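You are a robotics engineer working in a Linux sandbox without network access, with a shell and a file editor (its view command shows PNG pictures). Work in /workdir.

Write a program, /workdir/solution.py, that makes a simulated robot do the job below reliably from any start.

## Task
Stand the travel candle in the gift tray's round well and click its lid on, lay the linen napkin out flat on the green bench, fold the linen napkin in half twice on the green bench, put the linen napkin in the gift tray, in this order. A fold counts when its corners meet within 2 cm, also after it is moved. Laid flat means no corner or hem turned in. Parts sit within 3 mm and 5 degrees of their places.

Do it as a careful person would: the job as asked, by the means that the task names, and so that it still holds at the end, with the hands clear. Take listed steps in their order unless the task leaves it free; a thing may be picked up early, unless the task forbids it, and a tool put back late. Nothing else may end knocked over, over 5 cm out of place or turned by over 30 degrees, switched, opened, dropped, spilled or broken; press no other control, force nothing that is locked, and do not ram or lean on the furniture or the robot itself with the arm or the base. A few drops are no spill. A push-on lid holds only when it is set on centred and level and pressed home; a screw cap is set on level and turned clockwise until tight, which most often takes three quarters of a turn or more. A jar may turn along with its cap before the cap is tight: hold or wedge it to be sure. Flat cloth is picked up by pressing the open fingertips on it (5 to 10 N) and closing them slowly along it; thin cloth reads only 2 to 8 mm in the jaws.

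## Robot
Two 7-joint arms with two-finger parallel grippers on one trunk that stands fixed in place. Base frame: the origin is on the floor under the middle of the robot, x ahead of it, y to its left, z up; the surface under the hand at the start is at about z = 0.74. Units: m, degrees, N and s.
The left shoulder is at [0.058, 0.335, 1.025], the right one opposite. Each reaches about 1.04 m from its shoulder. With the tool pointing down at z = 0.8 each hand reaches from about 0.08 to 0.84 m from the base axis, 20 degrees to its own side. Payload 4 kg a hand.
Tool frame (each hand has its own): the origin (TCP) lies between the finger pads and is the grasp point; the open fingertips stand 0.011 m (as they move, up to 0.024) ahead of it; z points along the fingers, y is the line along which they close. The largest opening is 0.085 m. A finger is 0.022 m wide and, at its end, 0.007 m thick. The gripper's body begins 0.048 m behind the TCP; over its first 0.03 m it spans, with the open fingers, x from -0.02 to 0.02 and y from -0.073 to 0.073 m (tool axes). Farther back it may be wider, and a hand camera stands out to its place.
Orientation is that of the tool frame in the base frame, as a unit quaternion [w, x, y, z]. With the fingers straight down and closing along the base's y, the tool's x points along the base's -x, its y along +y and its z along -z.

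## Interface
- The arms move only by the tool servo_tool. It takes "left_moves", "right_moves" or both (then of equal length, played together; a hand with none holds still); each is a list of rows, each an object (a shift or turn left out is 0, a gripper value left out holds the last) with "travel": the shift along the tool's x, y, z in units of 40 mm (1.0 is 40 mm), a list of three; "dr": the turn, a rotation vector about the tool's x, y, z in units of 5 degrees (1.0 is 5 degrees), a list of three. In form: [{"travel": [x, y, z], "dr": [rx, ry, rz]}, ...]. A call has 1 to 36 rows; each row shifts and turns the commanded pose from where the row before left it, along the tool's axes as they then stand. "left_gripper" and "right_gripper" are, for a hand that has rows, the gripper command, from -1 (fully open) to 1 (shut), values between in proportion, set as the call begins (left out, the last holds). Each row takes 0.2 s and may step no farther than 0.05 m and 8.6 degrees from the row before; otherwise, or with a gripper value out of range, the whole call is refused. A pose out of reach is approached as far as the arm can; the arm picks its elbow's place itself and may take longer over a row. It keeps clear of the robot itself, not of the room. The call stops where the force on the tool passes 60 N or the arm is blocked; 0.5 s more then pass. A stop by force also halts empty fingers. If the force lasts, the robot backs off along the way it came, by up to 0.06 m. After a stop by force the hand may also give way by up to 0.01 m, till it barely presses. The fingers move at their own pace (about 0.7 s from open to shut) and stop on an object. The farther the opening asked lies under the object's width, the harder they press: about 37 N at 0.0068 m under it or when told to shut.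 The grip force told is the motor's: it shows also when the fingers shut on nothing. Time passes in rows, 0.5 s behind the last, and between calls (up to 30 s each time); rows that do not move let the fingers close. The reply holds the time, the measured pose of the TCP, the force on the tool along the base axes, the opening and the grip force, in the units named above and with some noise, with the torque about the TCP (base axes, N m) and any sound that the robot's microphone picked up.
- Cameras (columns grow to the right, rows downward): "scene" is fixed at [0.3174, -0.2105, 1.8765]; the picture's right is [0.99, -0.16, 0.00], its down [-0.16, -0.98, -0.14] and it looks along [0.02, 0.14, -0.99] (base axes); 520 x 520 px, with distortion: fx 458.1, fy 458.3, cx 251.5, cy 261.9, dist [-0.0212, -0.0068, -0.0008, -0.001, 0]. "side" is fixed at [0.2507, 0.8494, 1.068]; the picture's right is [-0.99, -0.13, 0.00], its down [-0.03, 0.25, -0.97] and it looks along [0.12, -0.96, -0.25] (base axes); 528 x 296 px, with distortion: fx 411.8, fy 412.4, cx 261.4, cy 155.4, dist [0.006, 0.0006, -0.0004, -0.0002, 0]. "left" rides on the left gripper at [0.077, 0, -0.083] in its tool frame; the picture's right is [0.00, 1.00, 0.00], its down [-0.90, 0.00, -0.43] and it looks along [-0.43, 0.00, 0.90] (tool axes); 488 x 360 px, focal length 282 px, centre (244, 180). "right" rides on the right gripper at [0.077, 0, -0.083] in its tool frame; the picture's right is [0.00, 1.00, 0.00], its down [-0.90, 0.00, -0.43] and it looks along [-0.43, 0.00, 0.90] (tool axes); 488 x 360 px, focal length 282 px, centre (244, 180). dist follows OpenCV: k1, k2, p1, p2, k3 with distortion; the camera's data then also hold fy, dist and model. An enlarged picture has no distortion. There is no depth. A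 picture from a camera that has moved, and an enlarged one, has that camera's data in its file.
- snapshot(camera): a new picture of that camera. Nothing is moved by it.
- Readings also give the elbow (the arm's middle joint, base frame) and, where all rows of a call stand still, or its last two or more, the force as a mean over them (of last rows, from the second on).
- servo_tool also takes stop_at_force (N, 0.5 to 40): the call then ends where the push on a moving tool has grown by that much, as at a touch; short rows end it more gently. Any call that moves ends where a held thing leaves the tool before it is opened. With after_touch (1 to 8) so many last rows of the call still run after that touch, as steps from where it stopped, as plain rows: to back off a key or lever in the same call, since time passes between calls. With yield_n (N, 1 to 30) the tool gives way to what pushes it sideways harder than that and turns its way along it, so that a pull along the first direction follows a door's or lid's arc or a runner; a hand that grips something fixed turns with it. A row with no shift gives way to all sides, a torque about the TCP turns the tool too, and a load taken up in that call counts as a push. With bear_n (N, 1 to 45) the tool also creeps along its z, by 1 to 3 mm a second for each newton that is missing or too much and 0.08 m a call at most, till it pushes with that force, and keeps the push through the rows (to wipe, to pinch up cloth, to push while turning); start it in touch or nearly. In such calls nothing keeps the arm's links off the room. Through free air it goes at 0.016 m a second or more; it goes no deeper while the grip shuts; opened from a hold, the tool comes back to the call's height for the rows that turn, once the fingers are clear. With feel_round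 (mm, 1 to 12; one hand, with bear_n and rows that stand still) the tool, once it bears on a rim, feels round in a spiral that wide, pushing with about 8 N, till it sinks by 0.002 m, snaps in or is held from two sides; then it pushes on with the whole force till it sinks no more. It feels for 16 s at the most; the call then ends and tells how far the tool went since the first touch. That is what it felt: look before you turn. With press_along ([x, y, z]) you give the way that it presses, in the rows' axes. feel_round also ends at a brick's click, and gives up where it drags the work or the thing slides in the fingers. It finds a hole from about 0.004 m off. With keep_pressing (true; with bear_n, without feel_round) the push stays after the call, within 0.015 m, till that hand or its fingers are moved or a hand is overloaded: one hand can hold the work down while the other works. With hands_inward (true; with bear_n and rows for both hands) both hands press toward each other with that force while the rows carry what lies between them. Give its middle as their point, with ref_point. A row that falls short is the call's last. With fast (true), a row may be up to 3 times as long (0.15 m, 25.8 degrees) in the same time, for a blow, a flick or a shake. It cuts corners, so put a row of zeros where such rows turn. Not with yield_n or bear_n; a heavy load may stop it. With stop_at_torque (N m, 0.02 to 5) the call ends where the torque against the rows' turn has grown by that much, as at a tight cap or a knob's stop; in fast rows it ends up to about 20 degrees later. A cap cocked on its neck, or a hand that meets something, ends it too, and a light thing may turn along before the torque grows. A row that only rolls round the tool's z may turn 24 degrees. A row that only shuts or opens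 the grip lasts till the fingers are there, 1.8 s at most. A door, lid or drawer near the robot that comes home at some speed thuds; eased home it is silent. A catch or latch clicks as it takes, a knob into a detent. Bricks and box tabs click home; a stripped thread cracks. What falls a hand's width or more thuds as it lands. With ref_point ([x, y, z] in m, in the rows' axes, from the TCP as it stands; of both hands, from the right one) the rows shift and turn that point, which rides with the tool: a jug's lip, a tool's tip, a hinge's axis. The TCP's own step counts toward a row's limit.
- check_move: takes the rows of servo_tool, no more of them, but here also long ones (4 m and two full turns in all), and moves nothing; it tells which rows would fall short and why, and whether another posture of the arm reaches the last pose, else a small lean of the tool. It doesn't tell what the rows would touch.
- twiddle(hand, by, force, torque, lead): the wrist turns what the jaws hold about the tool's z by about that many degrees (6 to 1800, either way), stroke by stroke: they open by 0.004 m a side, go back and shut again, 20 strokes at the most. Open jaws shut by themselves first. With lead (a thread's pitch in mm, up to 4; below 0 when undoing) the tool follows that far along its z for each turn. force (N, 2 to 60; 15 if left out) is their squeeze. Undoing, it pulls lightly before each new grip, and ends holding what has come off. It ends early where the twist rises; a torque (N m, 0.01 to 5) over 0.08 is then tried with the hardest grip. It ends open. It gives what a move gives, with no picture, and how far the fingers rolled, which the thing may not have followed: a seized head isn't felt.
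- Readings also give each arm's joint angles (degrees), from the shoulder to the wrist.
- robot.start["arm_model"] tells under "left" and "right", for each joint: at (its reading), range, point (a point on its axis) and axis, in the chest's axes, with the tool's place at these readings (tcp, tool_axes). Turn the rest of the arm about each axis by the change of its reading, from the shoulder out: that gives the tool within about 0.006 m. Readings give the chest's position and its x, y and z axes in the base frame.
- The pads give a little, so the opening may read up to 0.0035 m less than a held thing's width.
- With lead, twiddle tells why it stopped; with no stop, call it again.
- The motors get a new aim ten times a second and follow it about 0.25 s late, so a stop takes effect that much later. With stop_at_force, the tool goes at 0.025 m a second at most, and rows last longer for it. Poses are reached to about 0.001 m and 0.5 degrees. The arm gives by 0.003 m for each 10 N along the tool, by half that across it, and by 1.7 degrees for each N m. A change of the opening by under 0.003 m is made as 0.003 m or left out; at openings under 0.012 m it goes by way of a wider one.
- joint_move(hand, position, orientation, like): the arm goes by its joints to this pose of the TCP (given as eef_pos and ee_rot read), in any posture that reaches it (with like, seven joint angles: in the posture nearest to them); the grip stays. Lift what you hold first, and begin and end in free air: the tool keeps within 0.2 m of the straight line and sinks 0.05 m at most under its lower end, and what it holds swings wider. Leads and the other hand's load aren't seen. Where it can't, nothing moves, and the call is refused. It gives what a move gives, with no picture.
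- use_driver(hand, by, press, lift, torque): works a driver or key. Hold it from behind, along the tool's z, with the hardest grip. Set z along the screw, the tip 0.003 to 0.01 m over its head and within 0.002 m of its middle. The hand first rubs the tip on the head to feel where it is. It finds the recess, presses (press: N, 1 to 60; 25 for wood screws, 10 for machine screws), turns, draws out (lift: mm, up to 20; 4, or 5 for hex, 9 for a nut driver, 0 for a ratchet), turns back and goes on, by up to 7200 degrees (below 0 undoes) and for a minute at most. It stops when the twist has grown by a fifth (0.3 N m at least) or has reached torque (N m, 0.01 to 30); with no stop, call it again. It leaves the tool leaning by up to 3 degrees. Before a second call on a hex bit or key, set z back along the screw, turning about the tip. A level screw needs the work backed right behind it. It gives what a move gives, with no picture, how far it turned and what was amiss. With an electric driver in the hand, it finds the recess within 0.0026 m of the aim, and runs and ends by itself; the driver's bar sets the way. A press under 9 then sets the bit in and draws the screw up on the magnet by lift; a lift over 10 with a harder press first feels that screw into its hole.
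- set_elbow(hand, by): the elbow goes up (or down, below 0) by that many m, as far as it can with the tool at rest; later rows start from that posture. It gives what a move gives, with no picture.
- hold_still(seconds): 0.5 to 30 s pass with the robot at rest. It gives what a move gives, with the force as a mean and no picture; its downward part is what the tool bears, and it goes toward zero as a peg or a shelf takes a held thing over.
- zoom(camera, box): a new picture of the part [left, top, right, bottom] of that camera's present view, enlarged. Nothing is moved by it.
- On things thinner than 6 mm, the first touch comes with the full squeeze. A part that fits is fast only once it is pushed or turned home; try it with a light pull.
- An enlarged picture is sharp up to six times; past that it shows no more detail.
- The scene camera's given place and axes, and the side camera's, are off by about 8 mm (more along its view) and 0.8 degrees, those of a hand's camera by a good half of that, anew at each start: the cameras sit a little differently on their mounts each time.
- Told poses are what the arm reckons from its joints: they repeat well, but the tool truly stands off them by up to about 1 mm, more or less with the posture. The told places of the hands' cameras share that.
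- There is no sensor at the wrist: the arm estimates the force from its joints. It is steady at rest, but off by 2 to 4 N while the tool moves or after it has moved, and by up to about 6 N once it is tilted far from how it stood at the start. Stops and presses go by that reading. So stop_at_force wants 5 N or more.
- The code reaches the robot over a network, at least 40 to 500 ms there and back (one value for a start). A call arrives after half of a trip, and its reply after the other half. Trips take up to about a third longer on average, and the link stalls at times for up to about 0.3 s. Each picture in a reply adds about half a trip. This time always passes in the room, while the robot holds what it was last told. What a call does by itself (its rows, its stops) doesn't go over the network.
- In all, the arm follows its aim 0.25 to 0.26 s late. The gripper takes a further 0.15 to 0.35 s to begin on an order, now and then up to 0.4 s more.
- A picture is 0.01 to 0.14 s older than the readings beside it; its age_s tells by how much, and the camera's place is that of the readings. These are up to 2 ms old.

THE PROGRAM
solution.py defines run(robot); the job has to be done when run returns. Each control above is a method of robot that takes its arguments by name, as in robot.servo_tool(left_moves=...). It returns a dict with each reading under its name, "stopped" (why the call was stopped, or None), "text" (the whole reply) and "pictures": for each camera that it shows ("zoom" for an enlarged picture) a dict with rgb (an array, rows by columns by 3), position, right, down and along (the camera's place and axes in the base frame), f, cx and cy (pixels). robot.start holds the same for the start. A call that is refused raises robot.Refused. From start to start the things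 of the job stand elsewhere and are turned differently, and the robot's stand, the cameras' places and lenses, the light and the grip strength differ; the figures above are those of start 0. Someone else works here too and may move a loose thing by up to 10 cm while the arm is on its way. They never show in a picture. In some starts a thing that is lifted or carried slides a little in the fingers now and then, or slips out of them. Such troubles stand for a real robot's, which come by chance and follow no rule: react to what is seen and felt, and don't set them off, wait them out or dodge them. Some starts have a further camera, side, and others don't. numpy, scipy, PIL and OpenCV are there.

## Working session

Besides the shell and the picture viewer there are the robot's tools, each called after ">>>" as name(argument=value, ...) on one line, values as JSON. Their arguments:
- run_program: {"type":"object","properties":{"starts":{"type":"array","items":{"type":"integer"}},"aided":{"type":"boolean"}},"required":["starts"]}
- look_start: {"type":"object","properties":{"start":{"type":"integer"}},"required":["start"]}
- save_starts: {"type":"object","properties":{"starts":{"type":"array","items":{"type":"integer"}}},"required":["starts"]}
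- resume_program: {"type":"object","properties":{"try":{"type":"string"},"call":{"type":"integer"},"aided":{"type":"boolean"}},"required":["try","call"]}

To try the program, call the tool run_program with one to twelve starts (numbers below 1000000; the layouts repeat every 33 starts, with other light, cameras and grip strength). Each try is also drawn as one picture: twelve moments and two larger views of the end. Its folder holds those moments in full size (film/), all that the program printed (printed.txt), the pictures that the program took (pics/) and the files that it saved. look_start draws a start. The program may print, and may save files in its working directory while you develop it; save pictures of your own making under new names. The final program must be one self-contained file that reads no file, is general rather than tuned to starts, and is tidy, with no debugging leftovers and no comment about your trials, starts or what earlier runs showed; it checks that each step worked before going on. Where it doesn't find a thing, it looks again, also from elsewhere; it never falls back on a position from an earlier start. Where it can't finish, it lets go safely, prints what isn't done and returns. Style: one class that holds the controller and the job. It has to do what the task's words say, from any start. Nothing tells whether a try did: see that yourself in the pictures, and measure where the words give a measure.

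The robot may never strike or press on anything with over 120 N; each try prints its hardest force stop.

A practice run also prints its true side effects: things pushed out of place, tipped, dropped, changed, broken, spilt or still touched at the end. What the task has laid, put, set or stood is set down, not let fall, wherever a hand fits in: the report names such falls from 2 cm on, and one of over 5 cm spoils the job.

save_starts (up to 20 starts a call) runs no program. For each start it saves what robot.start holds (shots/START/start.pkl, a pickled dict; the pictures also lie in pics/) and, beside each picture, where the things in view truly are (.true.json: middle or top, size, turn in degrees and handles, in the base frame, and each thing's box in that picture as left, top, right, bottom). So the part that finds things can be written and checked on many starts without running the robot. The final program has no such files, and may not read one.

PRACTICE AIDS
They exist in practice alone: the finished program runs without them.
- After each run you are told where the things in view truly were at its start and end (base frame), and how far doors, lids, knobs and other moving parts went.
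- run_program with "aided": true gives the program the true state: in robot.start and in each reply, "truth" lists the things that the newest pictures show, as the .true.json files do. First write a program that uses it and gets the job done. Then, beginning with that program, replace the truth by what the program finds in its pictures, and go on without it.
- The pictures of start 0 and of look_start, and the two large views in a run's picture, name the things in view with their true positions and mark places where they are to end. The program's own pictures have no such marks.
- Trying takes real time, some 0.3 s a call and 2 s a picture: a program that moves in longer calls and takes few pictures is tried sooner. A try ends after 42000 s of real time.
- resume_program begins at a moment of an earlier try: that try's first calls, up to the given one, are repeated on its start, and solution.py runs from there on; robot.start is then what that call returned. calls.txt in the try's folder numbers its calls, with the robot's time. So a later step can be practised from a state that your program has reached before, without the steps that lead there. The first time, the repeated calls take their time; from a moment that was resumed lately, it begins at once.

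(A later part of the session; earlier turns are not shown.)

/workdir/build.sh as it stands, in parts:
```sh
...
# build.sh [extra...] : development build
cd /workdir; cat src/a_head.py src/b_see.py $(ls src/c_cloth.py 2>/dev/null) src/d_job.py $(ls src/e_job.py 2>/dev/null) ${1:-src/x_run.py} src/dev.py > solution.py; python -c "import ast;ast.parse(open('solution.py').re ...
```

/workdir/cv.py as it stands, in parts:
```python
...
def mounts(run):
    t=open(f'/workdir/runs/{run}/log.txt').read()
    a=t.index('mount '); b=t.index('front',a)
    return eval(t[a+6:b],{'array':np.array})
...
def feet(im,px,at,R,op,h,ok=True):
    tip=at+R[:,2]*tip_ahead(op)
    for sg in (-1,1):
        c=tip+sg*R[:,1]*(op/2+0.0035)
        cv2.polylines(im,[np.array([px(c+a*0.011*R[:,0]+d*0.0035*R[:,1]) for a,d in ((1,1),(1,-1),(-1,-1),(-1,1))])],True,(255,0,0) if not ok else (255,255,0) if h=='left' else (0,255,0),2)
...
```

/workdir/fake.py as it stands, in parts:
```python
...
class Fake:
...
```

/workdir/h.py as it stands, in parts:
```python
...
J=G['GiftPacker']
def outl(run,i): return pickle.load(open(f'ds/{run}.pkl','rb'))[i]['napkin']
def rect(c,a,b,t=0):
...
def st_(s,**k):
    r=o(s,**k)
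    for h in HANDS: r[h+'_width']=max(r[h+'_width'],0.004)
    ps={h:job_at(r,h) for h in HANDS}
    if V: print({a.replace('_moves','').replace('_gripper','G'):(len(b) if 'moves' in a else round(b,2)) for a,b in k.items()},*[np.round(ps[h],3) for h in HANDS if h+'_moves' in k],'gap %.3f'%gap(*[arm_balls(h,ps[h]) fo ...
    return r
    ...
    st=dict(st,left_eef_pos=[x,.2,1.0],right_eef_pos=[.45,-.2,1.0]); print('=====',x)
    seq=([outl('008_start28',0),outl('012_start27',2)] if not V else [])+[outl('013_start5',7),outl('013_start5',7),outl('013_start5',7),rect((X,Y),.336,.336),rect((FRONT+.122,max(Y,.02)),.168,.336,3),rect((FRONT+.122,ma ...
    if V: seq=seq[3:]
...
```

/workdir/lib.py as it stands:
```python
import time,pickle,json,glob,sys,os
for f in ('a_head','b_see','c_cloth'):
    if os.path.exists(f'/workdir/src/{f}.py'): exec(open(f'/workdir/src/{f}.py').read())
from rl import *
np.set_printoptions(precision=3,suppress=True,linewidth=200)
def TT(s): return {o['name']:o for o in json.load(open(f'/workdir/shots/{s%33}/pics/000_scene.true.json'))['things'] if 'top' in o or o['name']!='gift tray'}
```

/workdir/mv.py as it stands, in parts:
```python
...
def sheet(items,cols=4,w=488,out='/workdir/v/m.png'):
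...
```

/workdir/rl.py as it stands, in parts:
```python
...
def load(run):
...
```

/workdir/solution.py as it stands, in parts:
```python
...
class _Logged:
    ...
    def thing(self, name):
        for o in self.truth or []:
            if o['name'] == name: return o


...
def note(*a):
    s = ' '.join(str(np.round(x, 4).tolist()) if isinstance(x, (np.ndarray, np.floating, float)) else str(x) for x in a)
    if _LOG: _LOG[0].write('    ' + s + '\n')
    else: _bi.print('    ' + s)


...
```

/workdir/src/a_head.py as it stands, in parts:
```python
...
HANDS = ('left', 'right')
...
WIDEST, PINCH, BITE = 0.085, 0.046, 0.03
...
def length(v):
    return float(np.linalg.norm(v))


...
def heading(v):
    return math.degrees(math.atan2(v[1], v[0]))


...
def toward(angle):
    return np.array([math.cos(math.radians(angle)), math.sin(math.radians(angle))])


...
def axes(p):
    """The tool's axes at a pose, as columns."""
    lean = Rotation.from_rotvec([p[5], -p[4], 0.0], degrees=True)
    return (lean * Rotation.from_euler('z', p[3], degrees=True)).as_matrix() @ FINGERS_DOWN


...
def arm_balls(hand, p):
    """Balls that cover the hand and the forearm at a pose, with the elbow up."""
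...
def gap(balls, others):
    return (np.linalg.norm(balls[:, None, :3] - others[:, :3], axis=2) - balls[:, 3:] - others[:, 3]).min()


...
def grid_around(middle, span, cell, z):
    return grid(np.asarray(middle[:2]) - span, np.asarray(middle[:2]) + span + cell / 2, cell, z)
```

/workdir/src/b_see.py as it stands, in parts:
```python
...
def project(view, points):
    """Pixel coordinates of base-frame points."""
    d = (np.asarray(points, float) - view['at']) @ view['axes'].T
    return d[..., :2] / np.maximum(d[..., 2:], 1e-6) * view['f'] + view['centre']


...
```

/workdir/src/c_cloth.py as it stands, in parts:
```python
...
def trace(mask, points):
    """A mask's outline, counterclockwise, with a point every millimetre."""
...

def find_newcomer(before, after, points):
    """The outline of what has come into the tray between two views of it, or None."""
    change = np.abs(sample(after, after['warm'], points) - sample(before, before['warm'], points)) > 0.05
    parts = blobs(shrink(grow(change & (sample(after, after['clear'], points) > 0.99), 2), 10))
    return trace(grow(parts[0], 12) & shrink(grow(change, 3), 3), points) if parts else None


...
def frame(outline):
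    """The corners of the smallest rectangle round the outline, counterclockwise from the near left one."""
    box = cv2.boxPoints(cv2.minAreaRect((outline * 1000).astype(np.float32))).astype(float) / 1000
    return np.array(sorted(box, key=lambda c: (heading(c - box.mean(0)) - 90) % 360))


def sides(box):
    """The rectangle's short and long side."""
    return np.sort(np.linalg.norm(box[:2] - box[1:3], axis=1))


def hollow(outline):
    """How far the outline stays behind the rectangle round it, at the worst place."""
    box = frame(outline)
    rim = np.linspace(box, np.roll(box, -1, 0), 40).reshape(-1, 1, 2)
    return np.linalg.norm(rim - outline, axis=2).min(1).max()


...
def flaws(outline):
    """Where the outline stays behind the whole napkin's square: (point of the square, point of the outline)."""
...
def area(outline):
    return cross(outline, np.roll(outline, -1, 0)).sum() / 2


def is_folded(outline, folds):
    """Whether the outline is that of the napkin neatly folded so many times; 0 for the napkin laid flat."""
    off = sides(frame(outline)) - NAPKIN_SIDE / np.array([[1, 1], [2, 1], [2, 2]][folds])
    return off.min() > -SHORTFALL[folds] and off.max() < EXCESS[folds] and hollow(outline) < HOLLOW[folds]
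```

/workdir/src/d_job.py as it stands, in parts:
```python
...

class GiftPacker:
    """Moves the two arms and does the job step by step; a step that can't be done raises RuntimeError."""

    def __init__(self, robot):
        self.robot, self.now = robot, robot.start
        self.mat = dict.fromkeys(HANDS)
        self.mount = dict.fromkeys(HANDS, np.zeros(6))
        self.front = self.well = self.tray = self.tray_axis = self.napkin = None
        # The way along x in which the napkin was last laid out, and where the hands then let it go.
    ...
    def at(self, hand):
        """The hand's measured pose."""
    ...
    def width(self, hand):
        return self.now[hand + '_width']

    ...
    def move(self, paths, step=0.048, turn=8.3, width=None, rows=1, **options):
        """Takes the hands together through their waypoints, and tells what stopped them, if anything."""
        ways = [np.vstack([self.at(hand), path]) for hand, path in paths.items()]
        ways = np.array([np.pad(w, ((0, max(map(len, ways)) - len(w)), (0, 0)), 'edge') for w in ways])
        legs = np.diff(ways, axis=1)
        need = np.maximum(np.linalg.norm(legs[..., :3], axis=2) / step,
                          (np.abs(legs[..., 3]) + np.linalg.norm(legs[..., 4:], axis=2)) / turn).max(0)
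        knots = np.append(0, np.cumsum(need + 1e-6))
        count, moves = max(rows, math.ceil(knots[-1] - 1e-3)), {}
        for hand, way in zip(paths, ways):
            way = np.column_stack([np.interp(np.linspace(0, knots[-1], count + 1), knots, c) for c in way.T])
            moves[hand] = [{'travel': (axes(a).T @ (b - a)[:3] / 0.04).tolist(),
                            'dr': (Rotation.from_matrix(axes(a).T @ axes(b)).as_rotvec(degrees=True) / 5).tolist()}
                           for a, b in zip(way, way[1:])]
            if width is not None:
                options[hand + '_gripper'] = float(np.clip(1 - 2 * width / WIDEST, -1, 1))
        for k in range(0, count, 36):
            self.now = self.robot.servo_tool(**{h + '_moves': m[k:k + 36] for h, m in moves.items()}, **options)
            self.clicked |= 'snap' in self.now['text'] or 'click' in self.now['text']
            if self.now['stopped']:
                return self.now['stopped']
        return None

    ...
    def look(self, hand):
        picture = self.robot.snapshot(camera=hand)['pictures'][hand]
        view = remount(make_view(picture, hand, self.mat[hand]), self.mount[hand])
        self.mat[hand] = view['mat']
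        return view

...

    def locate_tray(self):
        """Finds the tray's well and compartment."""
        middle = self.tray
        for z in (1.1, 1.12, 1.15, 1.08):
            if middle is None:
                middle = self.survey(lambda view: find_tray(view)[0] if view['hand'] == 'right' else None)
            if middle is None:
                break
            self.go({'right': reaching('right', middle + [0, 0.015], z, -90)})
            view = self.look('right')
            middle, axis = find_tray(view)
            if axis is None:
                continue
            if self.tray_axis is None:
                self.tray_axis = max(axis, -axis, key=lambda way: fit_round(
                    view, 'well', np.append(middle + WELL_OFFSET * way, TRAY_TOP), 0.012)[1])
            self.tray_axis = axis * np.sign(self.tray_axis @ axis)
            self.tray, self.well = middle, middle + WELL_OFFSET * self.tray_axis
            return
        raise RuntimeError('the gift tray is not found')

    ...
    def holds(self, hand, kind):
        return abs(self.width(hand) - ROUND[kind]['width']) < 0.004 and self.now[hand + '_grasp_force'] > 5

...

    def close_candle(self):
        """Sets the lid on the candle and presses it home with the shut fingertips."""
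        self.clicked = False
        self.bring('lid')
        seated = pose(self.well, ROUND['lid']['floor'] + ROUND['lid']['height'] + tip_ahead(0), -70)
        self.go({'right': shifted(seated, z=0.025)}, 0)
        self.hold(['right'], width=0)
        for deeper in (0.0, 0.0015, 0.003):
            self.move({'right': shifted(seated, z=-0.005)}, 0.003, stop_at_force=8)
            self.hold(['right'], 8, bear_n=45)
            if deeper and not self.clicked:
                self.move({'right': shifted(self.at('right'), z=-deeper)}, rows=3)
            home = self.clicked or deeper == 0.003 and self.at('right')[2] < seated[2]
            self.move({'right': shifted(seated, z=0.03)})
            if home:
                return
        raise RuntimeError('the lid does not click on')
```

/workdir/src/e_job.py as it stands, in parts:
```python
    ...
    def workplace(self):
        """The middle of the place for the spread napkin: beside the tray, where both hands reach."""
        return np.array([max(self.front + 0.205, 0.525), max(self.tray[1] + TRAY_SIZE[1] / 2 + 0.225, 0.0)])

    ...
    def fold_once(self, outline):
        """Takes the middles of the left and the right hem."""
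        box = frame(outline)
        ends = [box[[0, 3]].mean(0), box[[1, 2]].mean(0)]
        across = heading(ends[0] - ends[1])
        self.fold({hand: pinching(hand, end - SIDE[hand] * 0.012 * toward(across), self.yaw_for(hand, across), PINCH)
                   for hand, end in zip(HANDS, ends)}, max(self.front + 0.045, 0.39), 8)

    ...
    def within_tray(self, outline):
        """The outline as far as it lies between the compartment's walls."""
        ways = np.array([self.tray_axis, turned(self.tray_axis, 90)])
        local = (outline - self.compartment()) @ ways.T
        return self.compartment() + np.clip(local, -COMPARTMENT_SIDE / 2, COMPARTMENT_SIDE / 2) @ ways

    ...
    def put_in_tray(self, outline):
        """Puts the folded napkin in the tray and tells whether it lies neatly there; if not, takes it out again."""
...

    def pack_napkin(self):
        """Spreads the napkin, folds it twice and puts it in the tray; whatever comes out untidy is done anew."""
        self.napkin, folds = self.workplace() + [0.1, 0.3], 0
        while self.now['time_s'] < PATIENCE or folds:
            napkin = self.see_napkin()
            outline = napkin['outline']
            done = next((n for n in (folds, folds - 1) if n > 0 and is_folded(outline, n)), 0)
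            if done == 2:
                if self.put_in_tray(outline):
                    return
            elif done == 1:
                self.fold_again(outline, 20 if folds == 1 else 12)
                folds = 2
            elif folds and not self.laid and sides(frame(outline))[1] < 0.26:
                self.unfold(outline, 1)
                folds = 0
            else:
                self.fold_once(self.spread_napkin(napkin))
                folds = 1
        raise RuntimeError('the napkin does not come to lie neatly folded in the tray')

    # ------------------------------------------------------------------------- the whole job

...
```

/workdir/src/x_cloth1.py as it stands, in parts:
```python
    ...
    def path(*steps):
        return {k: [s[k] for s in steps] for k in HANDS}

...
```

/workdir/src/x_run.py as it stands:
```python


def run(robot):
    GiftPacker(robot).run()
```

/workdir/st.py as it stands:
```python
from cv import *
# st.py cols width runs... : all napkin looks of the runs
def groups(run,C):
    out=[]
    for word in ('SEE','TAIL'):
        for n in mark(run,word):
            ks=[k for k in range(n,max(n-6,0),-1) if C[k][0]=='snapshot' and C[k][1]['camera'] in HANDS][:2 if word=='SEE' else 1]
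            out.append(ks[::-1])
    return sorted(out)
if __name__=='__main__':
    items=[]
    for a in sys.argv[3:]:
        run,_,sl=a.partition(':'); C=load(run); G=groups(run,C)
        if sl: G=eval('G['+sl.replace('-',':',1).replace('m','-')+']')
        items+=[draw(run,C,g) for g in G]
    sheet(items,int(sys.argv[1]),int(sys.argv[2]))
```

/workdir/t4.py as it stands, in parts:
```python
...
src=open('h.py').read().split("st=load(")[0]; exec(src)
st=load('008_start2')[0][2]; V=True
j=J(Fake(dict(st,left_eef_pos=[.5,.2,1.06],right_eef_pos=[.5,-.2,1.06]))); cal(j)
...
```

```bash
cd /workdir && python - <<'EOF'
s = open('src/e_job.py').read()
i, j = s.index("    def pack_napkin"), s.index("    # ------------------------------------------------------------------------- the whole job")
s = s[:i] + '''    def pack_napkin(self):
        """Spreads the napkin, folds it twice and puts it in the tray; whatever comes out untidy is done anew."""
        self.napkin = self.workplace() + [0.1, 0.3]
        napkin = self.see_napkin()
        while self.now['time_s'] < PATIENCE:
            self.fold_once(self.spread_napkin(napkin))
            napkin = self.see_napkin()
            for force in (20, 12):
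                if is_folded(napkin['outline'], 1):
                    self.fold_again(napkin['outline'], force)
                    napkin = self.see_napkin()
            if is_folded(napkin['outline'], 2):
                if self.put_in_tray(napkin['outline']):
                    return
                napkin = self.see_napkin()
            if not self.laid and sides(frame(napkin['outline']))[1] < 0.26:
                self.unfold(napkin['outline'], 1)
                napkin = self.see_napkin()
        raise RuntimeError('the napkin does not come to lie neatly folded in the tray')

''' + s[j:]
open('src/e_job.py', 'w').write(s)
EOF
cat > src/x_log.py <<'EOF'


PATIENCE = 1500
REPEAT_UNTIL = 950


class Logged(GiftPacker):
    def report(self, tag, outline, *more):
        t = self.robot.thing('linen napkin')
        c = np.array(t['own_corners']) if t else np.zeros((4, 3))
        g = [length(c[i] - c[j]) for i, j in itertools.combinations(range(4), 2)]
        note(tag, np.round(sides(frame(outline)) * 1e3).astype(int), 'h%.0f' % (hollow(outline) * 1e3), 'a%.3f' % area(outline),
             t and t['lies_open'], t and 'top%.0f' % (t['top_z'] * 1e3 - 740),
             np.array([v * 1e3 for v in g if v < 0.15 and t and t['lies_open'] < 0.56]).round().astype(int), *more)

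    def see_napkin(self):
        found = super().see_napkin()
        note('SEE')
        self.report('STATE', found['outline'])
        return found

    def squeeze(self, hands):
        super().squeeze(hands)
        note('W', *('%.1f/%.0f' % (self.width(h) * 1e3, self.now[h + '_grasp_force']) for h in hands))

    def pinch(self, grips, opening=PINCH, force=8):
        got = super().pinch(grips, opening, force)
        if not got:
            note('EMPTY')
        elif force > 8:
            self.look('right')
        return got

    def choose_grips(self, *a):
        c = super().choose_grips(*a)
        d = c[0]['left'] - c[0]['right'] if len(c[0]) > 1 else (0, 1)
        note('CHOICE', 0, 0, '(%d,%s,%.0f)' % (c[1], 'FT'[bool(c[2])], heading(d)))
        return c

    def trail_out(self, *a):
        half = super().trail_out(*a)
        note('LOST') if half is None else note('half', half)
        return half

    def draw(self, outline, side):
        note('DRAW', side)
        super().draw(outline, side)

    def iron(self, outline):
        note('IRON', 'x', len(flaws(outline)))
        super().iron(outline)

    def spread_napkin(self, napkin):
        outline = super().spread_napkin(napkin)
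        note('FLAT ')
        return outline

    def fold_again(self, outline, force):
        note('FOLD2', force)
        super().fold_again(outline, force)

    def scoop(self, *a):
        got = super().scoop(*a)
        self.look('right')
        note('W scoop', got)
        return got

    def unscoop(self, out):
        self.look('right')
        super().unscoop(out)

    def unfold(self, *a):
        note('FIX unfold')
        return super().unfold(*a)

    def is_packed(self, outline):
        good = super().is_packed(outline)
        self.report('TRAY', outline, good, np.abs(outline - self.within_tray(outline)).max(), self.now['time_s'])
        view = self.look('right')
        uv = project(view, np.column_stack([frame(outline), np.full(4, 0.75)]))
        lo, hi = np.clip(uv.min(0) - 8, 0, None), np.minimum(uv.max(0) + 8, (488, 360))
        with contextlib.suppress(self.robot.Refused):
            self.robot.zoom(camera='right', box=[int(v) for v in (*lo, *hi)])
        return good and self.now['time_s'] > REPEAT_UNTIL

    def pack_napkin(self):
        self.robot.parts = False
        note('VARIANT', self.front, 'tray', self.tray, self.tray_axis)
        super().pack_napkin()


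def run(robot):
    Logged(robot).run()
EOF
cat > final.sh <<'EOF'
#!/bin/bash
cd /workdir; cat src/a_head.py src/b_see.py src/c_cloth.py src/d_job.py src/e_job.py src/x_run.py > solution.py; python -c "import ast;ast.parse(open('solution.py').read())"
EOF
chmod +x final.sh; ./build.sh src/x_log.py
cat > h2.py <<'EOF'
import sys; sys.path.insert(0,'/workdir')
from cv import *
from st import groups
from fake import G,Fake,load
J=G['GiftPacker']
def outl(run,i): return pickle.load(open(f'ds/{run}.pkl','rb'))[i]['napkin']
def rect(c,a,b,t=0):
    pts=grid_around(c,.3,.0015,0); d=pts[...,:2]-c; o=trace((abs(d@toward(t))<a/2)&(abs(d@toward(t+90))<b/2),pts); return {'outline':o,'red':np.zeros(len(o),bool),'whole':True}
FRONT=float(sys.argv[1]); TY=float(sys.argv[2]); X=max(FRONT+.205,.525); Y=max(TY+.336,0); V=int(sys.argv[3])
def cal(s): s.front=FRONT; s.well=np.array([FRONT+.08,TY]); s.tray=s.well+[.111,0]; s.tray_axis=np.array([-1.,0])
J.stand_candle=cal
for n in ('locate_tray','close_candle'): setattr(J,n,lambda s:None)
J.see_napkin=lambda s:seq.pop(0); J.look=lambda s,h:True
G['project']=lambda v,p:np.ones((4,2))*50; Fake.zoom=lambda s,**k:s.r
G['find_newcomer']=lambda *a:rect((FRONT+.224,TY),.17,.17)['outline']
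o=Fake.servo_tool
def st_(s,**k):
    r=o(s,**k)
    for h in HANDS: r[h+'_width']=max(r[h+'_width'],0.004); r[h+'_grasp_force']=20*(r[h+'_width']<0.005)
    ps={h:job_at(r,h) for h in HANDS}
    if V: print({a.replace('_moves','').replace('_gripper','G'):(len(b) if 'moves' in a else round(b,2)) for a,b in k.items()},*[np.round(ps[h],3) for h in HANDS if h+'_moves' in k],'gap %.3f'%gap(*[arm_balls(h,ps[h]) for h in HANDS]))
    r['time_s']+=float(sys.argv[4]); return r
Fake.thing=lambda s,n:None
Fake.servo_tool=st_
def job_at(r,h):
    j=J.__new__(J); j.now=r; return j.at(h)
st=load('008_start2')[0][2]
F=lambda:[rect((X,Y),.336,.336),rect((FRONT+.122,max(Y,.02)),.172,.338,3),rect((FRONT+.122,max(Y,.02)),.17,.17,3)]
seq=F()+F() if V else [outl('008_start28',0),outl('012_start27',2),outl('013_start5',7),outl('013_start5',7),outl('013_start5',7)]+F()[:2]+[rect((FRONT+.122,max(Y,.02)),.17,.19,3)]+F()+F()
try: G['_run'](Fake(st))
except IndexError: print('end')
EOF
python h2.py 0.3 -0.3 1 20; python h2.py 0.25 -0.35 0 3
```

```text
    VARIANT 0.3 tray [0.491, -0.3] [-1.0, 0.0]
    SEE
    STATE [334, 334] h1 a0.112 None None []
    FLAT 
{'left': 2, 'right': 2, 'leftG': -0.08, 'rightG': -0.08} [  0.524   0.19    0.807 270.      0.      0.   ] [   0.524   -0.12     0.807 -270.       0.      -0.   ] gap 0.186
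{'left': 2, 'right': 2} [  0.524   0.19    0.773 270.      0.      0.   ] [   0.524   -0.12     0.773 -270.       0.      -0.   ] gap 0.186
{'left': 1, 'right': 1} [  0.524   0.19    0.767 270.      0.      0.   ] [   0.524   -0.12     0.767 -270.       0.      -0.   ] gap 0.186
{'left': 6, 'right': 6, 'bear_n': 8} [  0.524   0.19    0.767 270.      0.      0.   ] [   0.524   -0.12     0.767 -270.       0.      -0.   ] gap 0.186
{'left': 2, 'right': 2, 'bear_n': 8, 'leftG': 0.88, 'rightG': 0.88} [  0.524   0.19    0.767 270.      0.      0.   ] [   0.524   -0.12     0.767 -270.       0.      -0.   ] gap 0.186
{'left': 1, 'right': 1, 'leftG': 1.0, 'rightG': 1.0} [  0.524   0.19    0.767 270.      0.      0.   ] [   0.524   -0.12     0.767 -270.       0.      -0.   ] gap 0.186
    W 4.0/20 4.0/20
{'left': 8, 'right': 8} [  0.484   0.188   0.944 270.      0.      0.   ] [   0.484   -0.118    0.944 -270.       0.      -0.   ] gap 0.182
{'left': 11, 'right': 11} [  0.233   0.189   0.949 270.    -15.474  -0.   ] [   0.233   -0.117    0.949 -270.     -15.474   -0.   ] gap 0.182
{'left': 22, 'right': 22} [  0.536   0.189   0.768 270.      0.     -0.   ] [   0.536   -0.117    0.768 -270.       0.       0.   ] gap 0.182
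{'left': 5, 'right': 5, 'leftG': 0.18, 'rightG': 0.18} [  0.568   0.189   0.768 270.      0.     -0.   ] [   0.568   -0.117    0.768 -270.       0.       0.   ] gap 0.182
{'left': 3, 'right': 3} [  0.568   0.189   0.89  270.      0.     -0.   ] [   0.568   -0.117    0.89  -270.       0.       0.   ] gap 0.182
    SEE
    STATE [172, 338] h2 a0.057 None None []
    FOLD2 20
{'left': 2, 'right': 2, 'leftG': -0.08, 'rightG': -0.08} [  0.492   0.04    0.809 182.99  -17.976  -0.939] [   0.356    0.033    0.807 -177.01     2.996    0.156] gap 0.029
{'left': 2, 'right': 2} [  0.492   0.04    0.775 182.99  -17.976  -0.939] [   0.356    0.033    0.773 -177.01     2.996    0.156] gap 0.029
{'left': 1, 'right': 1} [  0.492   0.04    0.769 182.99  -17.976  -0.939] [   0.356    0.033    0.767 -177.01     2.996    0.156] gap 0.029
{'left': 6, 'right': 6, 'bear_n': 20} [  0.492   0.04    0.769 182.99  -17.976  -0.939] [   0.356    0.033    0.767 -177.01     2.996    0.156] gap 0.029
{'left': 2, 'right': 2, 'bear_n': 20, 'leftG': 0.88, 'rightG': 0.88} [  0.492   0.04    0.769 182.99  -17.976  -0.939] [   0.356    0.033    0.767 -177.01     2.996    0.156] gap 0.029
{'left': 1, 'right': 1, 'leftG': 1.0, 'rightG': 1.0} [  0.492   0.04    0.769 182.99  -17.976  -0.939] [   0.356    0.033    0.767 -177.01     2.996    0.156] gap 0.029
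    W 4.0/20 4.0/20
{'left': 8, 'right': 8} [  0.447   0.039   0.946 182.99   -9.986  -0.522] [   0.315    0.032    0.946 -177.01     9.986    0.522] gap 0.024
{'left': 15, 'right': 15} [  0.233   0.102   0.95  270.    -15.474 -10.   ] [  0.233  -0.03    0.95  -90.    -15.474  10.   ] gap 0.022
{'left': 20, 'right': 20} [  0.496   0.102   0.77  270.      0.    -10.   ] [  0.496  -0.03    0.77  -90.     -0.     10.   ] gap 0.024
{'left': 5, 'right': 5, 'leftG': 0.18, 'rightG': 0.18} [  0.528   0.102   0.77  270.     -0.    -10.   ] [  0.528  -0.03    0.77  -90.      0.     10.   ] gap 0.024
{'left': 3, 'right': 3} [  0.528   0.102   0.89  270.     -0.    -10.   ] [  0.528  -0.03    0.89  -90.      0.     10.   ] gap 0.024
    SEE
    STATE [170, 170] h2 a0.028 None None []
{'right': 1, 'rightG': -1.0} [   0.494   -0.3      1.    -180.      10.       0.   ] gap 0.553
{'right': 2, 'rightG': 0.08} [  0.497   0.04    0.808 -86.987  -3.495  -0.184] gap 0.258
{'right': 2} [  0.497   0.04    0.78  -86.987  -3.495  -0.184] gap 0.269
{'right': 2} [  0.497   0.04    0.77  -86.987  -3.495  -0.184] gap 0.273
{'right': 7, 'bear_n': 8} [  0.497   0.04    0.77  -86.987  -3.495  -0.184] gap 0.273
{'right': 2, 'bear_n': 8, 'rightG': 0.27} [  0.493   0.04    0.77  -86.987  -3.495  -0.184] gap 0.272
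{'right': 2, 'bear_n': 8, 'rightG': 0.44} [  0.49    0.04    0.77  -86.987  -3.495  -0.184] gap 0.271
{'right': 2, 'bear_n': 8, 'rightG': 0.6} [  0.486   0.04    0.77  -86.987  -3.495  -0.184] gap 0.270
{'right': 2, 'bear_n': 8, 'rightG': 0.88} [  0.482   0.039   0.77  -86.987  -3.495  -0.184] gap 0.269
{'right': 1, 'rightG': 1.0} [  0.482   0.039   0.77  -86.987  -3.495  -0.184] gap 0.269
    W 4.0/20
    W scoop True
{'right': 18} [   0.524   -0.179    0.82  -180.      -0.      -0.   ] gap 0.491
{'right': 13} [   0.524   -0.358    0.778 -180.      -0.      -0.   ] gap 0.618
{'right': 5, 'bear_n': 5} [   0.524   -0.358    0.778 -180.      -0.      -0.   ] gap 0.618
{'right': 2, 'bear_n': 5, 'rightG': 0.67} [   0.524   -0.364    0.778 -180.      -0.      -0.   ] gap 0.621
{'right': 2, 'bear_n': 5, 'rightG': 0.44} [   0.524   -0.368    0.778 -180.      -0.      -0.   ] gap 0.624
{'right': 3} [   0.524   -0.368    0.89  -180.      -0.      -0.   ] gap 0.600
{'right': 1, 'rightG': -1.0} [   0.494   -0.3      1.    -180.      10.       0.   ] gap 0.553
    TRAY [168, 168] h1 a0.028 None None [] True 0.0 780.0
    FIX unfold
{'right': 2, 'rightG': -0.08} [   0.468   -0.244    0.814 -135.       0.       0.   ] gap 0.519
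{'right': 2} [   0.468   -0.244    0.78  -135.       0.       0.   ] gap 0.528
{'right': 1} [   0.468   -0.244    0.774 -135.       0.       0.   ] gap 0.530
{'right': 6, 'bear_n': 8} [   0.468   -0.244    0.774 -135.       0.       0.   ] gap 0.530
{'right': 2, 'bear_n': 8, 'rightG': 0.88} [   0.468   -0.244    0.774 -135.       0.       0.   ] gap 0.530
{'right': 1, 'rightG': 1.0} [   0.468   -0.244    0.774 -135.       0.       0.   ] gap 0.530
    W 4.0/20
{'right': 18} [   0.282    0.036    1.145 -135.      -5.526   -0.   ] gap 0.215
{'right': 1} [   0.282    0.036    1.175 -135.      -5.526    0.   ] gap 0.206
{'right': 21} [   0.777    0.032    0.792 -135.      18.705    9.546] gap 0.401
{'right': 4} [   0.768    0.032    0.779 -135.      16.875    8.732] gap 0.398
{'right': 1, 'rightG': -0.08} [   0.768    0.032    0.779 -135.      16.875    8.732] gap 0.398
{'right': 3} [   0.768    0.032    0.89  -135.      18.651    9.651] gap 0.403
    half 0
    SEE
    STATE [334, 334] h1 a0.112 None None []
    FLAT 
{'left': 2, 'right': 2, 'leftG': -0.08, 'rightG': -0.08} [  0.524   0.19    0.807 270.      0.      0.   ] [   0.524   -0.12     0.807 -270.       0.      -0.   ] gap 0.186
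{'left': 2, 'right': 2} [  0.524   0.19    0.773 270.      0.      0.   ] [   0.524   -0.12     0.773 -270.       0.      -0.   ] gap 0.186
{'left': 1, 'right': 1} [  0.524   0.19    0.767 270.      0.      0.   ] [   0.524   -0.12     0.767 -270.       0.      -0.   ] gap 0.186
{'left': 6, 'right': 6, 'bear_n': 8} [  0.524   0.19    0.767 270.      0.      0.   ] [   0.524   -0.12     0.767 -270.       0.      -0.   ] gap 0.186
{'left': 2, 'right': 2, 'bear_n': 8, 'leftG': 0.88, 'rightG': 0.88} [  0.524   0.19    0.767 270.      0.      0.   ] [   0.524   -0.12     0.767 -270.       0.      -0.   ] gap 0.186
{'left': 1, 'right': 1, 'leftG': 1.0, 'rightG': 1.0} [  0.524   0.19    0.767 270.      0.      0.   ] [   0.524   -0.12     0.767 -270.       0.      -0.   ] gap 0.186
    W 4.0/20 4.0/20
{'left': 8, 'right': 8} [  0.484   0.188   0.944 270.      0.      0.   ] [   0.484   -0.118    0.944 -270.       0.      -0.   ] gap 0.182
{'left': 11, 'right': 11} [  0.233   0.189   0.949 270.    -15.474  -0.   ] [   0.233   -0.117    0.949 -270.     -15.474   -0.   ] gap 0.182
{'left': 22, 'right': 22} [  0.536   0.189   0.768 270.      0.     -0.   ] [   0.536   -0.117    0.768 -270.       0.       0.   ] gap 0.182
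{'left': 5, 'right': 5, 'leftG': 0.18, 'rightG': 0.18} [  0.568   0.189   0.768 270.      0.     -0.   ] [   0.568   -0.117    0.768 -270.       0.       0.   ] gap 0.182
{'left': 3, 'right': 3} [  0.568   0.189   0.89  270.      0.     -0.   ] [   0.568   -0.117    0.89  -270.       0.       0.   ] gap 0.182
    SEE
    STATE [172, 338] h2 a0.057 None None []
    FOLD2 20
{'left': 2, 'right': 2, 'leftG': -0.08, 'rightG': -0.08} [  0.492   0.04    0.809 182.99  -17.976  -0.939] [   0.356    0.033    0.807 -177.01     2.996    0.156] gap 0.029
{'left': 2, 'right': 2} [  0.492   0.04    0.775 182.99  -17.976  -0.939] [   0.356    0.033    0.773 -177.01     2.996    0.156] gap 0.029
{'left': 1, 'right': 1} [  0.492   0.04    0.769 182.99  -17.976  -0.939] [   0.356    0.033    0.767 -177.01     2.996    0.156] gap 0.029
{'left': 6, 'right': 6, 'bear_n': 20} [  0.492   0.04    0.769 182.99  -17.976  -0.939] [   0.356    0.033    0.767 -177.01     2.996    0.156] gap 0.029
{'left': 2, 'right': 2, 'bear_n': 20, 'leftG': 0.88, 'rightG': 0.88} [  0.492   0.04    0.769 182.99  -17.976  -0.939] [   0.356    0.033    0.767 -177.01     2.996    0.156] gap 0.029
{'left': 1, 'right': 1, 'leftG': 1.0, 'rightG': 1.0} [  0.492   0.04    0.769 182.99  -17.976  -0.939] [   0.356    0.033    0.767 -177.01     2.996    0.156] gap 0.029
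    W 4.0/20 4.0/20
{'left': 8, 'right': 8} [  0.447   0.039   0.946 182.99   -9.986  -0.522] [   0.315    0.032    0.946 -177.01     9.986    0.522] gap 0.024
{'left': 15, 'right': 15} [  0.233   0.102   0.95  270.    -15.474 -10.   ] [  0.233  -0.03    0.95  -90.    -15.474  10.   ] gap 0.022
{'left': 20, 'right': 20} [  0.496   0.102   0.77  270.      0.    -10.   ] [  0.496  -0.03    0.77  -90.     -0.     10.   ] gap 0.024
{'left': 5, 'right': 5, 'leftG': 0.18, 'rightG': 0.18} [  0.528   0.102   0.77  270.     -0.    -10.   ] [  0.528  -0.03    0.77  -90.      0.     10.   ] gap 0.024
{'left': 3, 'right': 3} [  0.528   0.102   0.89  270.     -0.    -10.   ] [  0.528  -0.03    0.89  -90.      0.     10.   ] gap 0.024
    SEE
    STATE [170, 170] h2 a0.028 None None []
{'right': 1, 'rightG': -1.0} [   0.494   -0.3      1.    -180.      10.       0.   ] gap 0.553
{'right': 2, 'rightG': 0.08} [  0.497   0.04    0.808 -86.987  -3.495  -0.184] gap 0.258
{'right': 2} [  0.497   0.04    0.78  -86.987  -3.495  -0.184] gap 0.269
{'right': 2} [  0.497   0.04    0.77  -86.987  -3.495  -0.184] gap 0.273
{'right': 7, 'bear_n': 8} [  0.497   0.04    0.77  -86.987  -3.495  -0.184] gap 0.273
{'right': 2, 'bear_n': 8, 'rightG': 0.27} [  0.493   0.04    0.77  -86.987  -3.495  -0.184] gap 0.272
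{'right': 2, 'bear_n': 8, 'rightG': 0.44} [  0.49    0.04    0.77  -86.987  -3.495  -0.184] gap 0.271
{'right': 2, 'bear_n': 8, 'rightG': 0.6} [  0.486   0.04    0.77  -86.987  -3.495  -0.184] gap 0.270
{'right': 2, 'bear_n': 8, 'rightG': 0.88} [  0.482   0.039   0.77  -86.987  -3.495  -0.184] gap 0.269
{'right': 1, 'rightG': 1.0} [  0.482   0.039   0.77  -86.987  -3.495  -0.184] gap 0.269
    W 4.0/20
    W scoop True
{'right': 18} [   0.524   -0.179    0.82  -180.      -0.      -0.   ] gap 0.491
{'right': 13} [   0.524   -0.358    0.778 -180.      -0.      -0.   ] gap 0.618
{'right': 5, 'bear_n': 5} [   0.524   -0.358    0.778 -180.      -0.      -0.   ] gap 0.618
{'right': 2, 'bear_n': 5, 'rightG': 0.67} [   0.524   -0.364    0.778 -180.      -0.      -0.   ] gap 0.621
{'right': 2, 'bear_n': 5, 'rightG': 0.44} [   0.524   -0.368    0.778 -180.      -0.      -0.   ] gap 0.624
{'right': 3} [   0.524   -0.368    0.89  -180.      -0.      -0.   ] gap 0.600
{'right': 1, 'rightG': -1.0} [   0.494   -0.3      1.    -180.      10.       0.   ] gap 0.553
    TRAY [168, 168] h1 a0.028 None None [] True 0.0 1800.0
The candle stands closed in the well, and the napkin lies folded in the tray.
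    VARIANT 0.25 tray [0.441, -0.35] [-1.0, 0.0]
    SEE
    STATE [146, 241] h62 a0.024 None None []
    CHOICE 0 0 (0,F,90)
    W 4.0/20
    half 0
    SEE
    STATE [268, 302] h35 a0.070 None None []
    CHOICE 0 0 (-1,T,82)
    W 4.0/20 4.0/20
    half 0.1415
    SEE
    STATE [338, 340] h29 a0.110 None None []
    DRAW 2
    SEE
    STATE [338, 340] h29 a0.110 None None []
    IRON x 3
    SEE
    STATE [338, 340] h29 a0.110 None None []
    CHOICE 0 0 (1,F,-176)
    W 4.0/20 4.0/20
    half 0.1776
    SEE
    STATE [334, 334] h1 a0.112 None None []
    FLAT 
    W 4.0/20 4.0/20
    SEE
    STATE [172, 338] h2 a0.057 None None []
    FOLD2 20
    W 4.0/20 4.0/20
    SEE
    STATE [170, 190] h2 a0.032 None None []
    FIX unfold
    W 4.0/20
    half 0
    SEE
    STATE [334, 334] h1 a0.112 None None []
    FLAT 
    W 4.0/20 4.0/20
    SEE
    STATE [172, 338] h2 a0.057 None None []
    FOLD2 20
    W 4.0/20 4.0/20
    SEE
    STATE [170, 170] h2 a0.028 None None []
    W 4.0/20
    W scoop True
    TRAY [168, 168] h1 a0.028 None None [] True 0.0 408.0
    FIX unfold
    W 4.0/20
    half 0
    SEE
    STATE [334, 334] h1 a0.112 None None []
    FLAT 
    W 4.0/20 4.0/20
    SEE
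    STATE [172, 338] h2 a0.057 None None []
    FOLD2 20
    W 4.0/20 4.0/20
    SEE
    STATE [170, 170] h2 a0.028 None None []
    W 4.0/20
    W scoop True
    TRAY [168, 168] h1 a0.028 None None [] True 0.0 561.0
    FIX unfold
    W 4.0/20
    half 0
end
```

```bash
cd /workdir && cat ds.py; cat ch.py | head -50; ls ds | tr '\n' ' '
```

```text
# ds.py runs... : data set of napkin looks -> ds/<run>.pkl
import sys,os,pickle,re
from cv import *
from st import groups
os.makedirs('ds',exist_ok=True)
for run in sys.argv[1:]:
    if os.path.exists(f'ds/{run}.pkl'): continue
    C=load(run); t=open(f'runs/{run}/log.txt').read()
    try: G=groups(run,C)
    except Exception as e: print(run,e); continue
    front=float(re.search(r'front ([0-9.]+)',t).group(1))
    ls=[l for l in t.split('\n') if ' well ' in l and ' at ' in l]
    well=np.array(eval(ls[-1].split('well')[1])) if ls else None
    out=[]
    for g in G:
        if len(g)<2: continue
        T=thing(C[g[-1]][2],'linen napkin') or thing(C[g[0]][2],'linen napkin')
        if not T: continue
        views=views_of(run,C,g); mid=np.array(T['centre'][:2])
        f=napkin_of(run,C,g,views,mid)
        if not f: continue
        pts=grid_around(mid,0.3,0.0015,0.742)
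        red=np.any([sample(v, v['clear'] & (v['warm'] > 0.55), pts) > 0.5 for v in views], 0)
        im,px=topview(views,mid,0.3,0.0015)
        # the last hold before this look
        prev=out[-1]['k'] if out else 0; hold=None; way=None; pinch=None
        hs=[k for k in range(prev,g[0]) if C[k][0]=='servo_tool' and any(0.0005<C[k][2][h+'_width']<0.02 and h+'_moves' in C[k][1] for h in HANDS)]
        if hs and out:
            high=[k for k in hs if max(C[k][2][h+'_eef_pos'][2] for h in HANDS if h+'_moves' in C[k][1])>1.0]
            hands=[h for h in HANDS if h+'_moves' in C[hs[-1]][1]]
            end=np.array([C[hs[-1]][2][h+'_eef_pos'] for h in hands])
            if high:
                way=float(np.sign(end[:,0].mean()-np.mean([C[high[-1]][2][h+'_eef_pos'][0] for h in hands])))
            hold=end
            pinch=[(h,np.array(C[hs[0]][2][h+'_eef_pos']),C[hs[0]][2][h+'_width']) for h in HANDS if h+'_moves' in C[hs[0]][1]]
        out.append(dict(run=run,k=g[-1],napkin=f,T=T,mid=mid,redpts=pts[red][:,:2].astype(np.float32),im=cv2.imencode('.jpg',im)[1],way=way,hold=hold,pinch=pinch,front=front,well=well,time=C[g[0]-1][2].get('time_s')))
    pickle.dump(out,open(f'ds/{run}.pkl','wb')); print(run,len(out))
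# ch.py cols w run:calls/... : what choose_grips would pick on recorded looks (laid given after @)
from cv import *
from st import groups
from fake import G,Fake
items=[]
for a in sys.argv[3:]:
    run,spec=a.split(':'); C=load(run); Gs=groups(run,C)
    t=open(f'runs/{run}/log.txt').read(); front=float(t[t.index('front',t.index('mount '))+6:].split()[0])
    w=np.array(eval([l for l in t.split('\n') if ' well ' in l and ' at ' in l][-1].split('well')[1]))
    for s in spec.split(','):
        k,_,laid=s.partition('@'); g=[g for g in Gs if g[0]>=int(k)][0]
        job=G['GiftPacker'](Fake(C[0][2])); job.front=front; job.tray=w+[.111,0]; job.tray_axis=np.array([-1.,0]); job.laid=int(laid) if laid else None
        def m(f,im,px):
            t0=time.time(); gr,hem=job.choose_grips(f,PINCH,[])
            for h,p in gr.items(): feet(im,px,p[:3],axes(p),PINCH,h)
            print(a,k,{h:p.round(2)[3:] for h,p in gr.items()},hem,round(time.time()-t0,1))
            return f' hem{hem}'
        items.append(draw(run,C,g,marks=m))
sheet(items,int(sys.argv[1]),int(sys.argv[2]))
008_start0.pkl 008_start10.pkl 008_start12.pkl 008_start13.pkl 008_start16.pkl 008_start2.pkl 008_start22.pkl 008_start24.pkl 008_start28.pkl 008_start30.pkl 008_start4.pkl 008_start6.pkl 009_start0.pkl 009_start10.pkl 009_start12.pkl 009_start14.pkl 009_start16.pkl 009_start2.pkl 009_start22.pkl 009_start24.pkl 009_start28.pkl 009_start30.pkl 009_start4.pkl 009_start6.pkl 011_start0.pkl 011_start10.pkl 011_start12.pkl 011_start14.pkl 011_start16.pkl 011_start2.pkl 011_start22.pkl 011_start24.pkl 011_start28.pkl 011_start30.pkl 011_start4.pkl 011_start6.pkl 012_start0.pkl 012_start1.pkl 012_start10.pkl 012_start13.pkl 012_start19.pkl 012_start24.pkl 012_start27.pkl 012_start3.pkl 012_start4.pkl 012_start5.pkl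 012_start7.pkl 012_start9.pkl 013_start0.pkl 013_start1.pkl 013_start2.pkl 013_start26.pkl 013_start27.pkl 013_start3.pkl 013_start4.pkl 013_start5.pkl 013_start6.pkl 013_start7.pkl 013_start8.pkl 013_start9.pkl 
```

```bash
cd /workdir && cat cv.py | head -70; cat st.py | head -30; cat > ch2.py <<'EOF'
from cv import *
from st import groups
from fake import G,Fake
items=[]
for a in sys.argv[3:]:
    run,spec=a.split(':'); C=load(run); Gs=groups(run,C)
    t=open(f'runs/{run}/log.txt').read(); v=t[t.index('VARIANT'):].split('\n')[0]
    front=float(v.split()[1]); tray,axis=eval(v.split('tray')[1].replace('] [','],['))
    for s in spec.split(','):
        k,_,laid=s.partition('@'); g=[g for g in Gs if g[-1]>=int(k)][0]
        job=G['GiftPacker'](Fake(C[0][2])); job.front=front; job.tray=np.array(tray); job.tray_axis=np.array(axis); job.laid=int(laid)
        def m(f,im,px):
            gr,way,tr=job.choose_grips(f,PINCH,[],False)
            for h,p in gr.items(): feet(im,px,p[:3],axes(p),PINCH,h)
            return f' L{laid} way{way}'
        items.append(draw(run,C,g,marks=m))
sheet(items,int(sys.argv[1]),int(sys.argv[2]))
EOF
python ch2.py 5 300 020_start69:180@1,229@-1,276@-1 020_start74:258@-1,306@1,359@1,478@1,501@1,526@-1 020_start66:206@1,229@-1 020_start72:186@1,470@1,493@-1 020_start76:218@1
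```

```text
from lib import *
from mv import sheet,pic,mark
import ast
def mounts(run):
    t=open(f'/workdir/runs/{run}/log.txt').read()
    a=t.index('mount '); b=t.index('front',a)
    return eval(t[a+6:b],{'array':np.array})
def views_of(run,C,ks):
    M=mounts(run); mats={}
    for n,kw,r in C:
        if n=='snapshot' and kw['camera'] in HANDS and kw['camera'] not in mats: mats[kw['camera']]=make_view(r['pictures'][kw['camera']],kw['camera'])['mat']
    out=[]
    for k in ks:
        h=C[k][1]['camera']; p=pic(C,k); v=remount(make_view(p,h,mats[h]),M[h]); v['rgb']=p['rgb']; out.append(v)
    return out
def topview(views,mid,span=0.22,cell=0.001,z=0.742):
    pts=grid_around(mid,span,cell,z); acc=0;w=0
    for v in views:
        d=pts-v['at']; wt=sample(v,v['clear'],pts)*(-d[...,2]/np.linalg.norm(d,axis=-1))**120+1e-30*sample(v,np.ones(v['clear'].shape),pts)
        acc=acc+sample(v,v['rgb'],pts)*wt[...,None]; w=w+wt
    im=(acc/(w[...,None]+1e-40))[::-1,::-1]; im=np.clip(im*200/np.percentile(im,99),0,255).astype(np.uint8).copy()
    return im,lambda p:(int(round((mid[1]+span-p[1])/cell)),int(round((mid[0]+span-p[0])/cell)))
def feet(im,px,at,R,op,h,ok=True):
    tip=at+R[:,2]*tip_ahead(op)
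    for sg in (-1,1):
        c=tip+sg*R[:,1]*(op/2+0.0035)
        cv2.polylines(im,[np.array([px(c+a*0.011*R[:,0]+d*0.0035*R[:,1]) for a,d in ((1,1),(1,-1),(-1,-1),(-1,1))])],True,(255,0,0) if not ok else (255,255,0) if h=='left' else (0,255,0),2)
def napkin_of(run,C,ks,views,mid):
    pts=grid_around(mid,0.4,0.0015,0.742); free=np.ones(pts.shape[:2],bool)
    t=open(f'/workdir/runs/{run}/log.txt').read(); ls=[l for l in t.split('\n') if ' well ' in l and ' at ' in l]
    if ls:
        w=np.array(eval(ls[-1].split('well')[1])); free=(np.abs(pts[...,:2]-w-[0.111,0])-TRAY_SIZE/2).max(-1)>0.012
    return find_napkin(views,pts,free)
def draw(run,C,ks,span=0.22,cell=0.001,marks=True):
    views=views_of(run,C,ks); T=None
    for k in ks:
        T=thing(C[k][2],'linen napkin') or T
    mid=np.array(T['centre'][:2]) if T else np.mean([on_plane(v,v['centre'],0.74)[:2] for v in views],0)
    f=napkin_of(run,C,ks,views,mid)
    if f: mid=(f['outline'].min(0)+f['outline'].max(0))/2
    im,px=topview(views,mid,span,cell); tag=''
    if f and marks:
        o,whole=f['outline'],f['whole']
        for p in o[::4]: cv2.circle(im,px(p),0,(0,255,255) if whole else (255,0,255),-1)
        for v in vertices(o): cv2.putText(im,f"{v['angle']:.0f}/{v['square']:.1f}"[:].replace('/0.','/.'),px(v['at']-0.015*v['inward']+[0,.02]),0,.35,(255,255,255),1)
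        b=frame(o); tag=f' {length(b[1]-b[0]):.3f}x{length(b[2]-b[1]):.3f} h{hollow(o)*1000:.0f}'
        if callable(marks): tag+=marks(f,im,px)
        else:
            for k in range(ks[-1]+1,len(C)):
                n,kw,r=C[k]
                if n=='snapshot': break
                if 'bear_n' in kw and any(kw.get(h+'_gripper')==1 for h in HANDS):
                    for h in HANDS:
                        if kw.get(h+'_gripper')==1:
                            b=C[k-1][2]; q=b[h+'_ee_rot']; R=Rotation.from_quat(q[1:]+q[:1]).as_matrix(); op=b[h+'_width']
                            feet(im,px,np.array(b[h+'_eef_pos']),R,op,h,r[h+'_width']>0.0005); tag+=f" {r[h+'_width']*1e3:.1f}"
                    break
    if T:
        for i,c in enumerate(T['own_corners']): cv2.circle(im,px(c),3,(0,0,255),1); cv2.putText(im,str(i),(px(c)[0]+4,px(c)[1]+4),0,.4,(0,0,255),1)
    return (f'{run.split("start")[1]}#{ks[0]}'+tag,im)
if __name__=='__main__':
    items=[]
    for a in sys.argv[3:]:
        run,ks=a.split(':'); C=load(run)
        for g in ks.split('/'): items.append(draw(run,C,list(map(int,g.split(',')))))
    sheet(items,int(sys.argv[1]),int(sys.argv[2]))
from cv import *
# st.py cols width runs... : all napkin looks of the runs
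def groups(run,C):
    out=[]
    for word in ('SEE','TAIL'):
        for n in mark(run,word):
            ks=[k for k in range(n,max(n-6,0),-1) if C[k][0]=='snapshot' and C[k][1]['camera'] in HANDS][:2 if word=='SEE' else 1]
            out.append(ks[::-1])
    return sorted(out)
if __name__=='__main__':
    items=[]
    for a in sys.argv[3:]:
        run,_,sl=a.partition(':'); C=load(run); G=groups(run,C)
        if sl: G=eval('G['+sl.replace('-',':',1).replace('m','-')+']')
        items+=[draw(run,C,g) for g in G]
    sheet(items,int(sys.argv[1]),int(sys.argv[2]))
```

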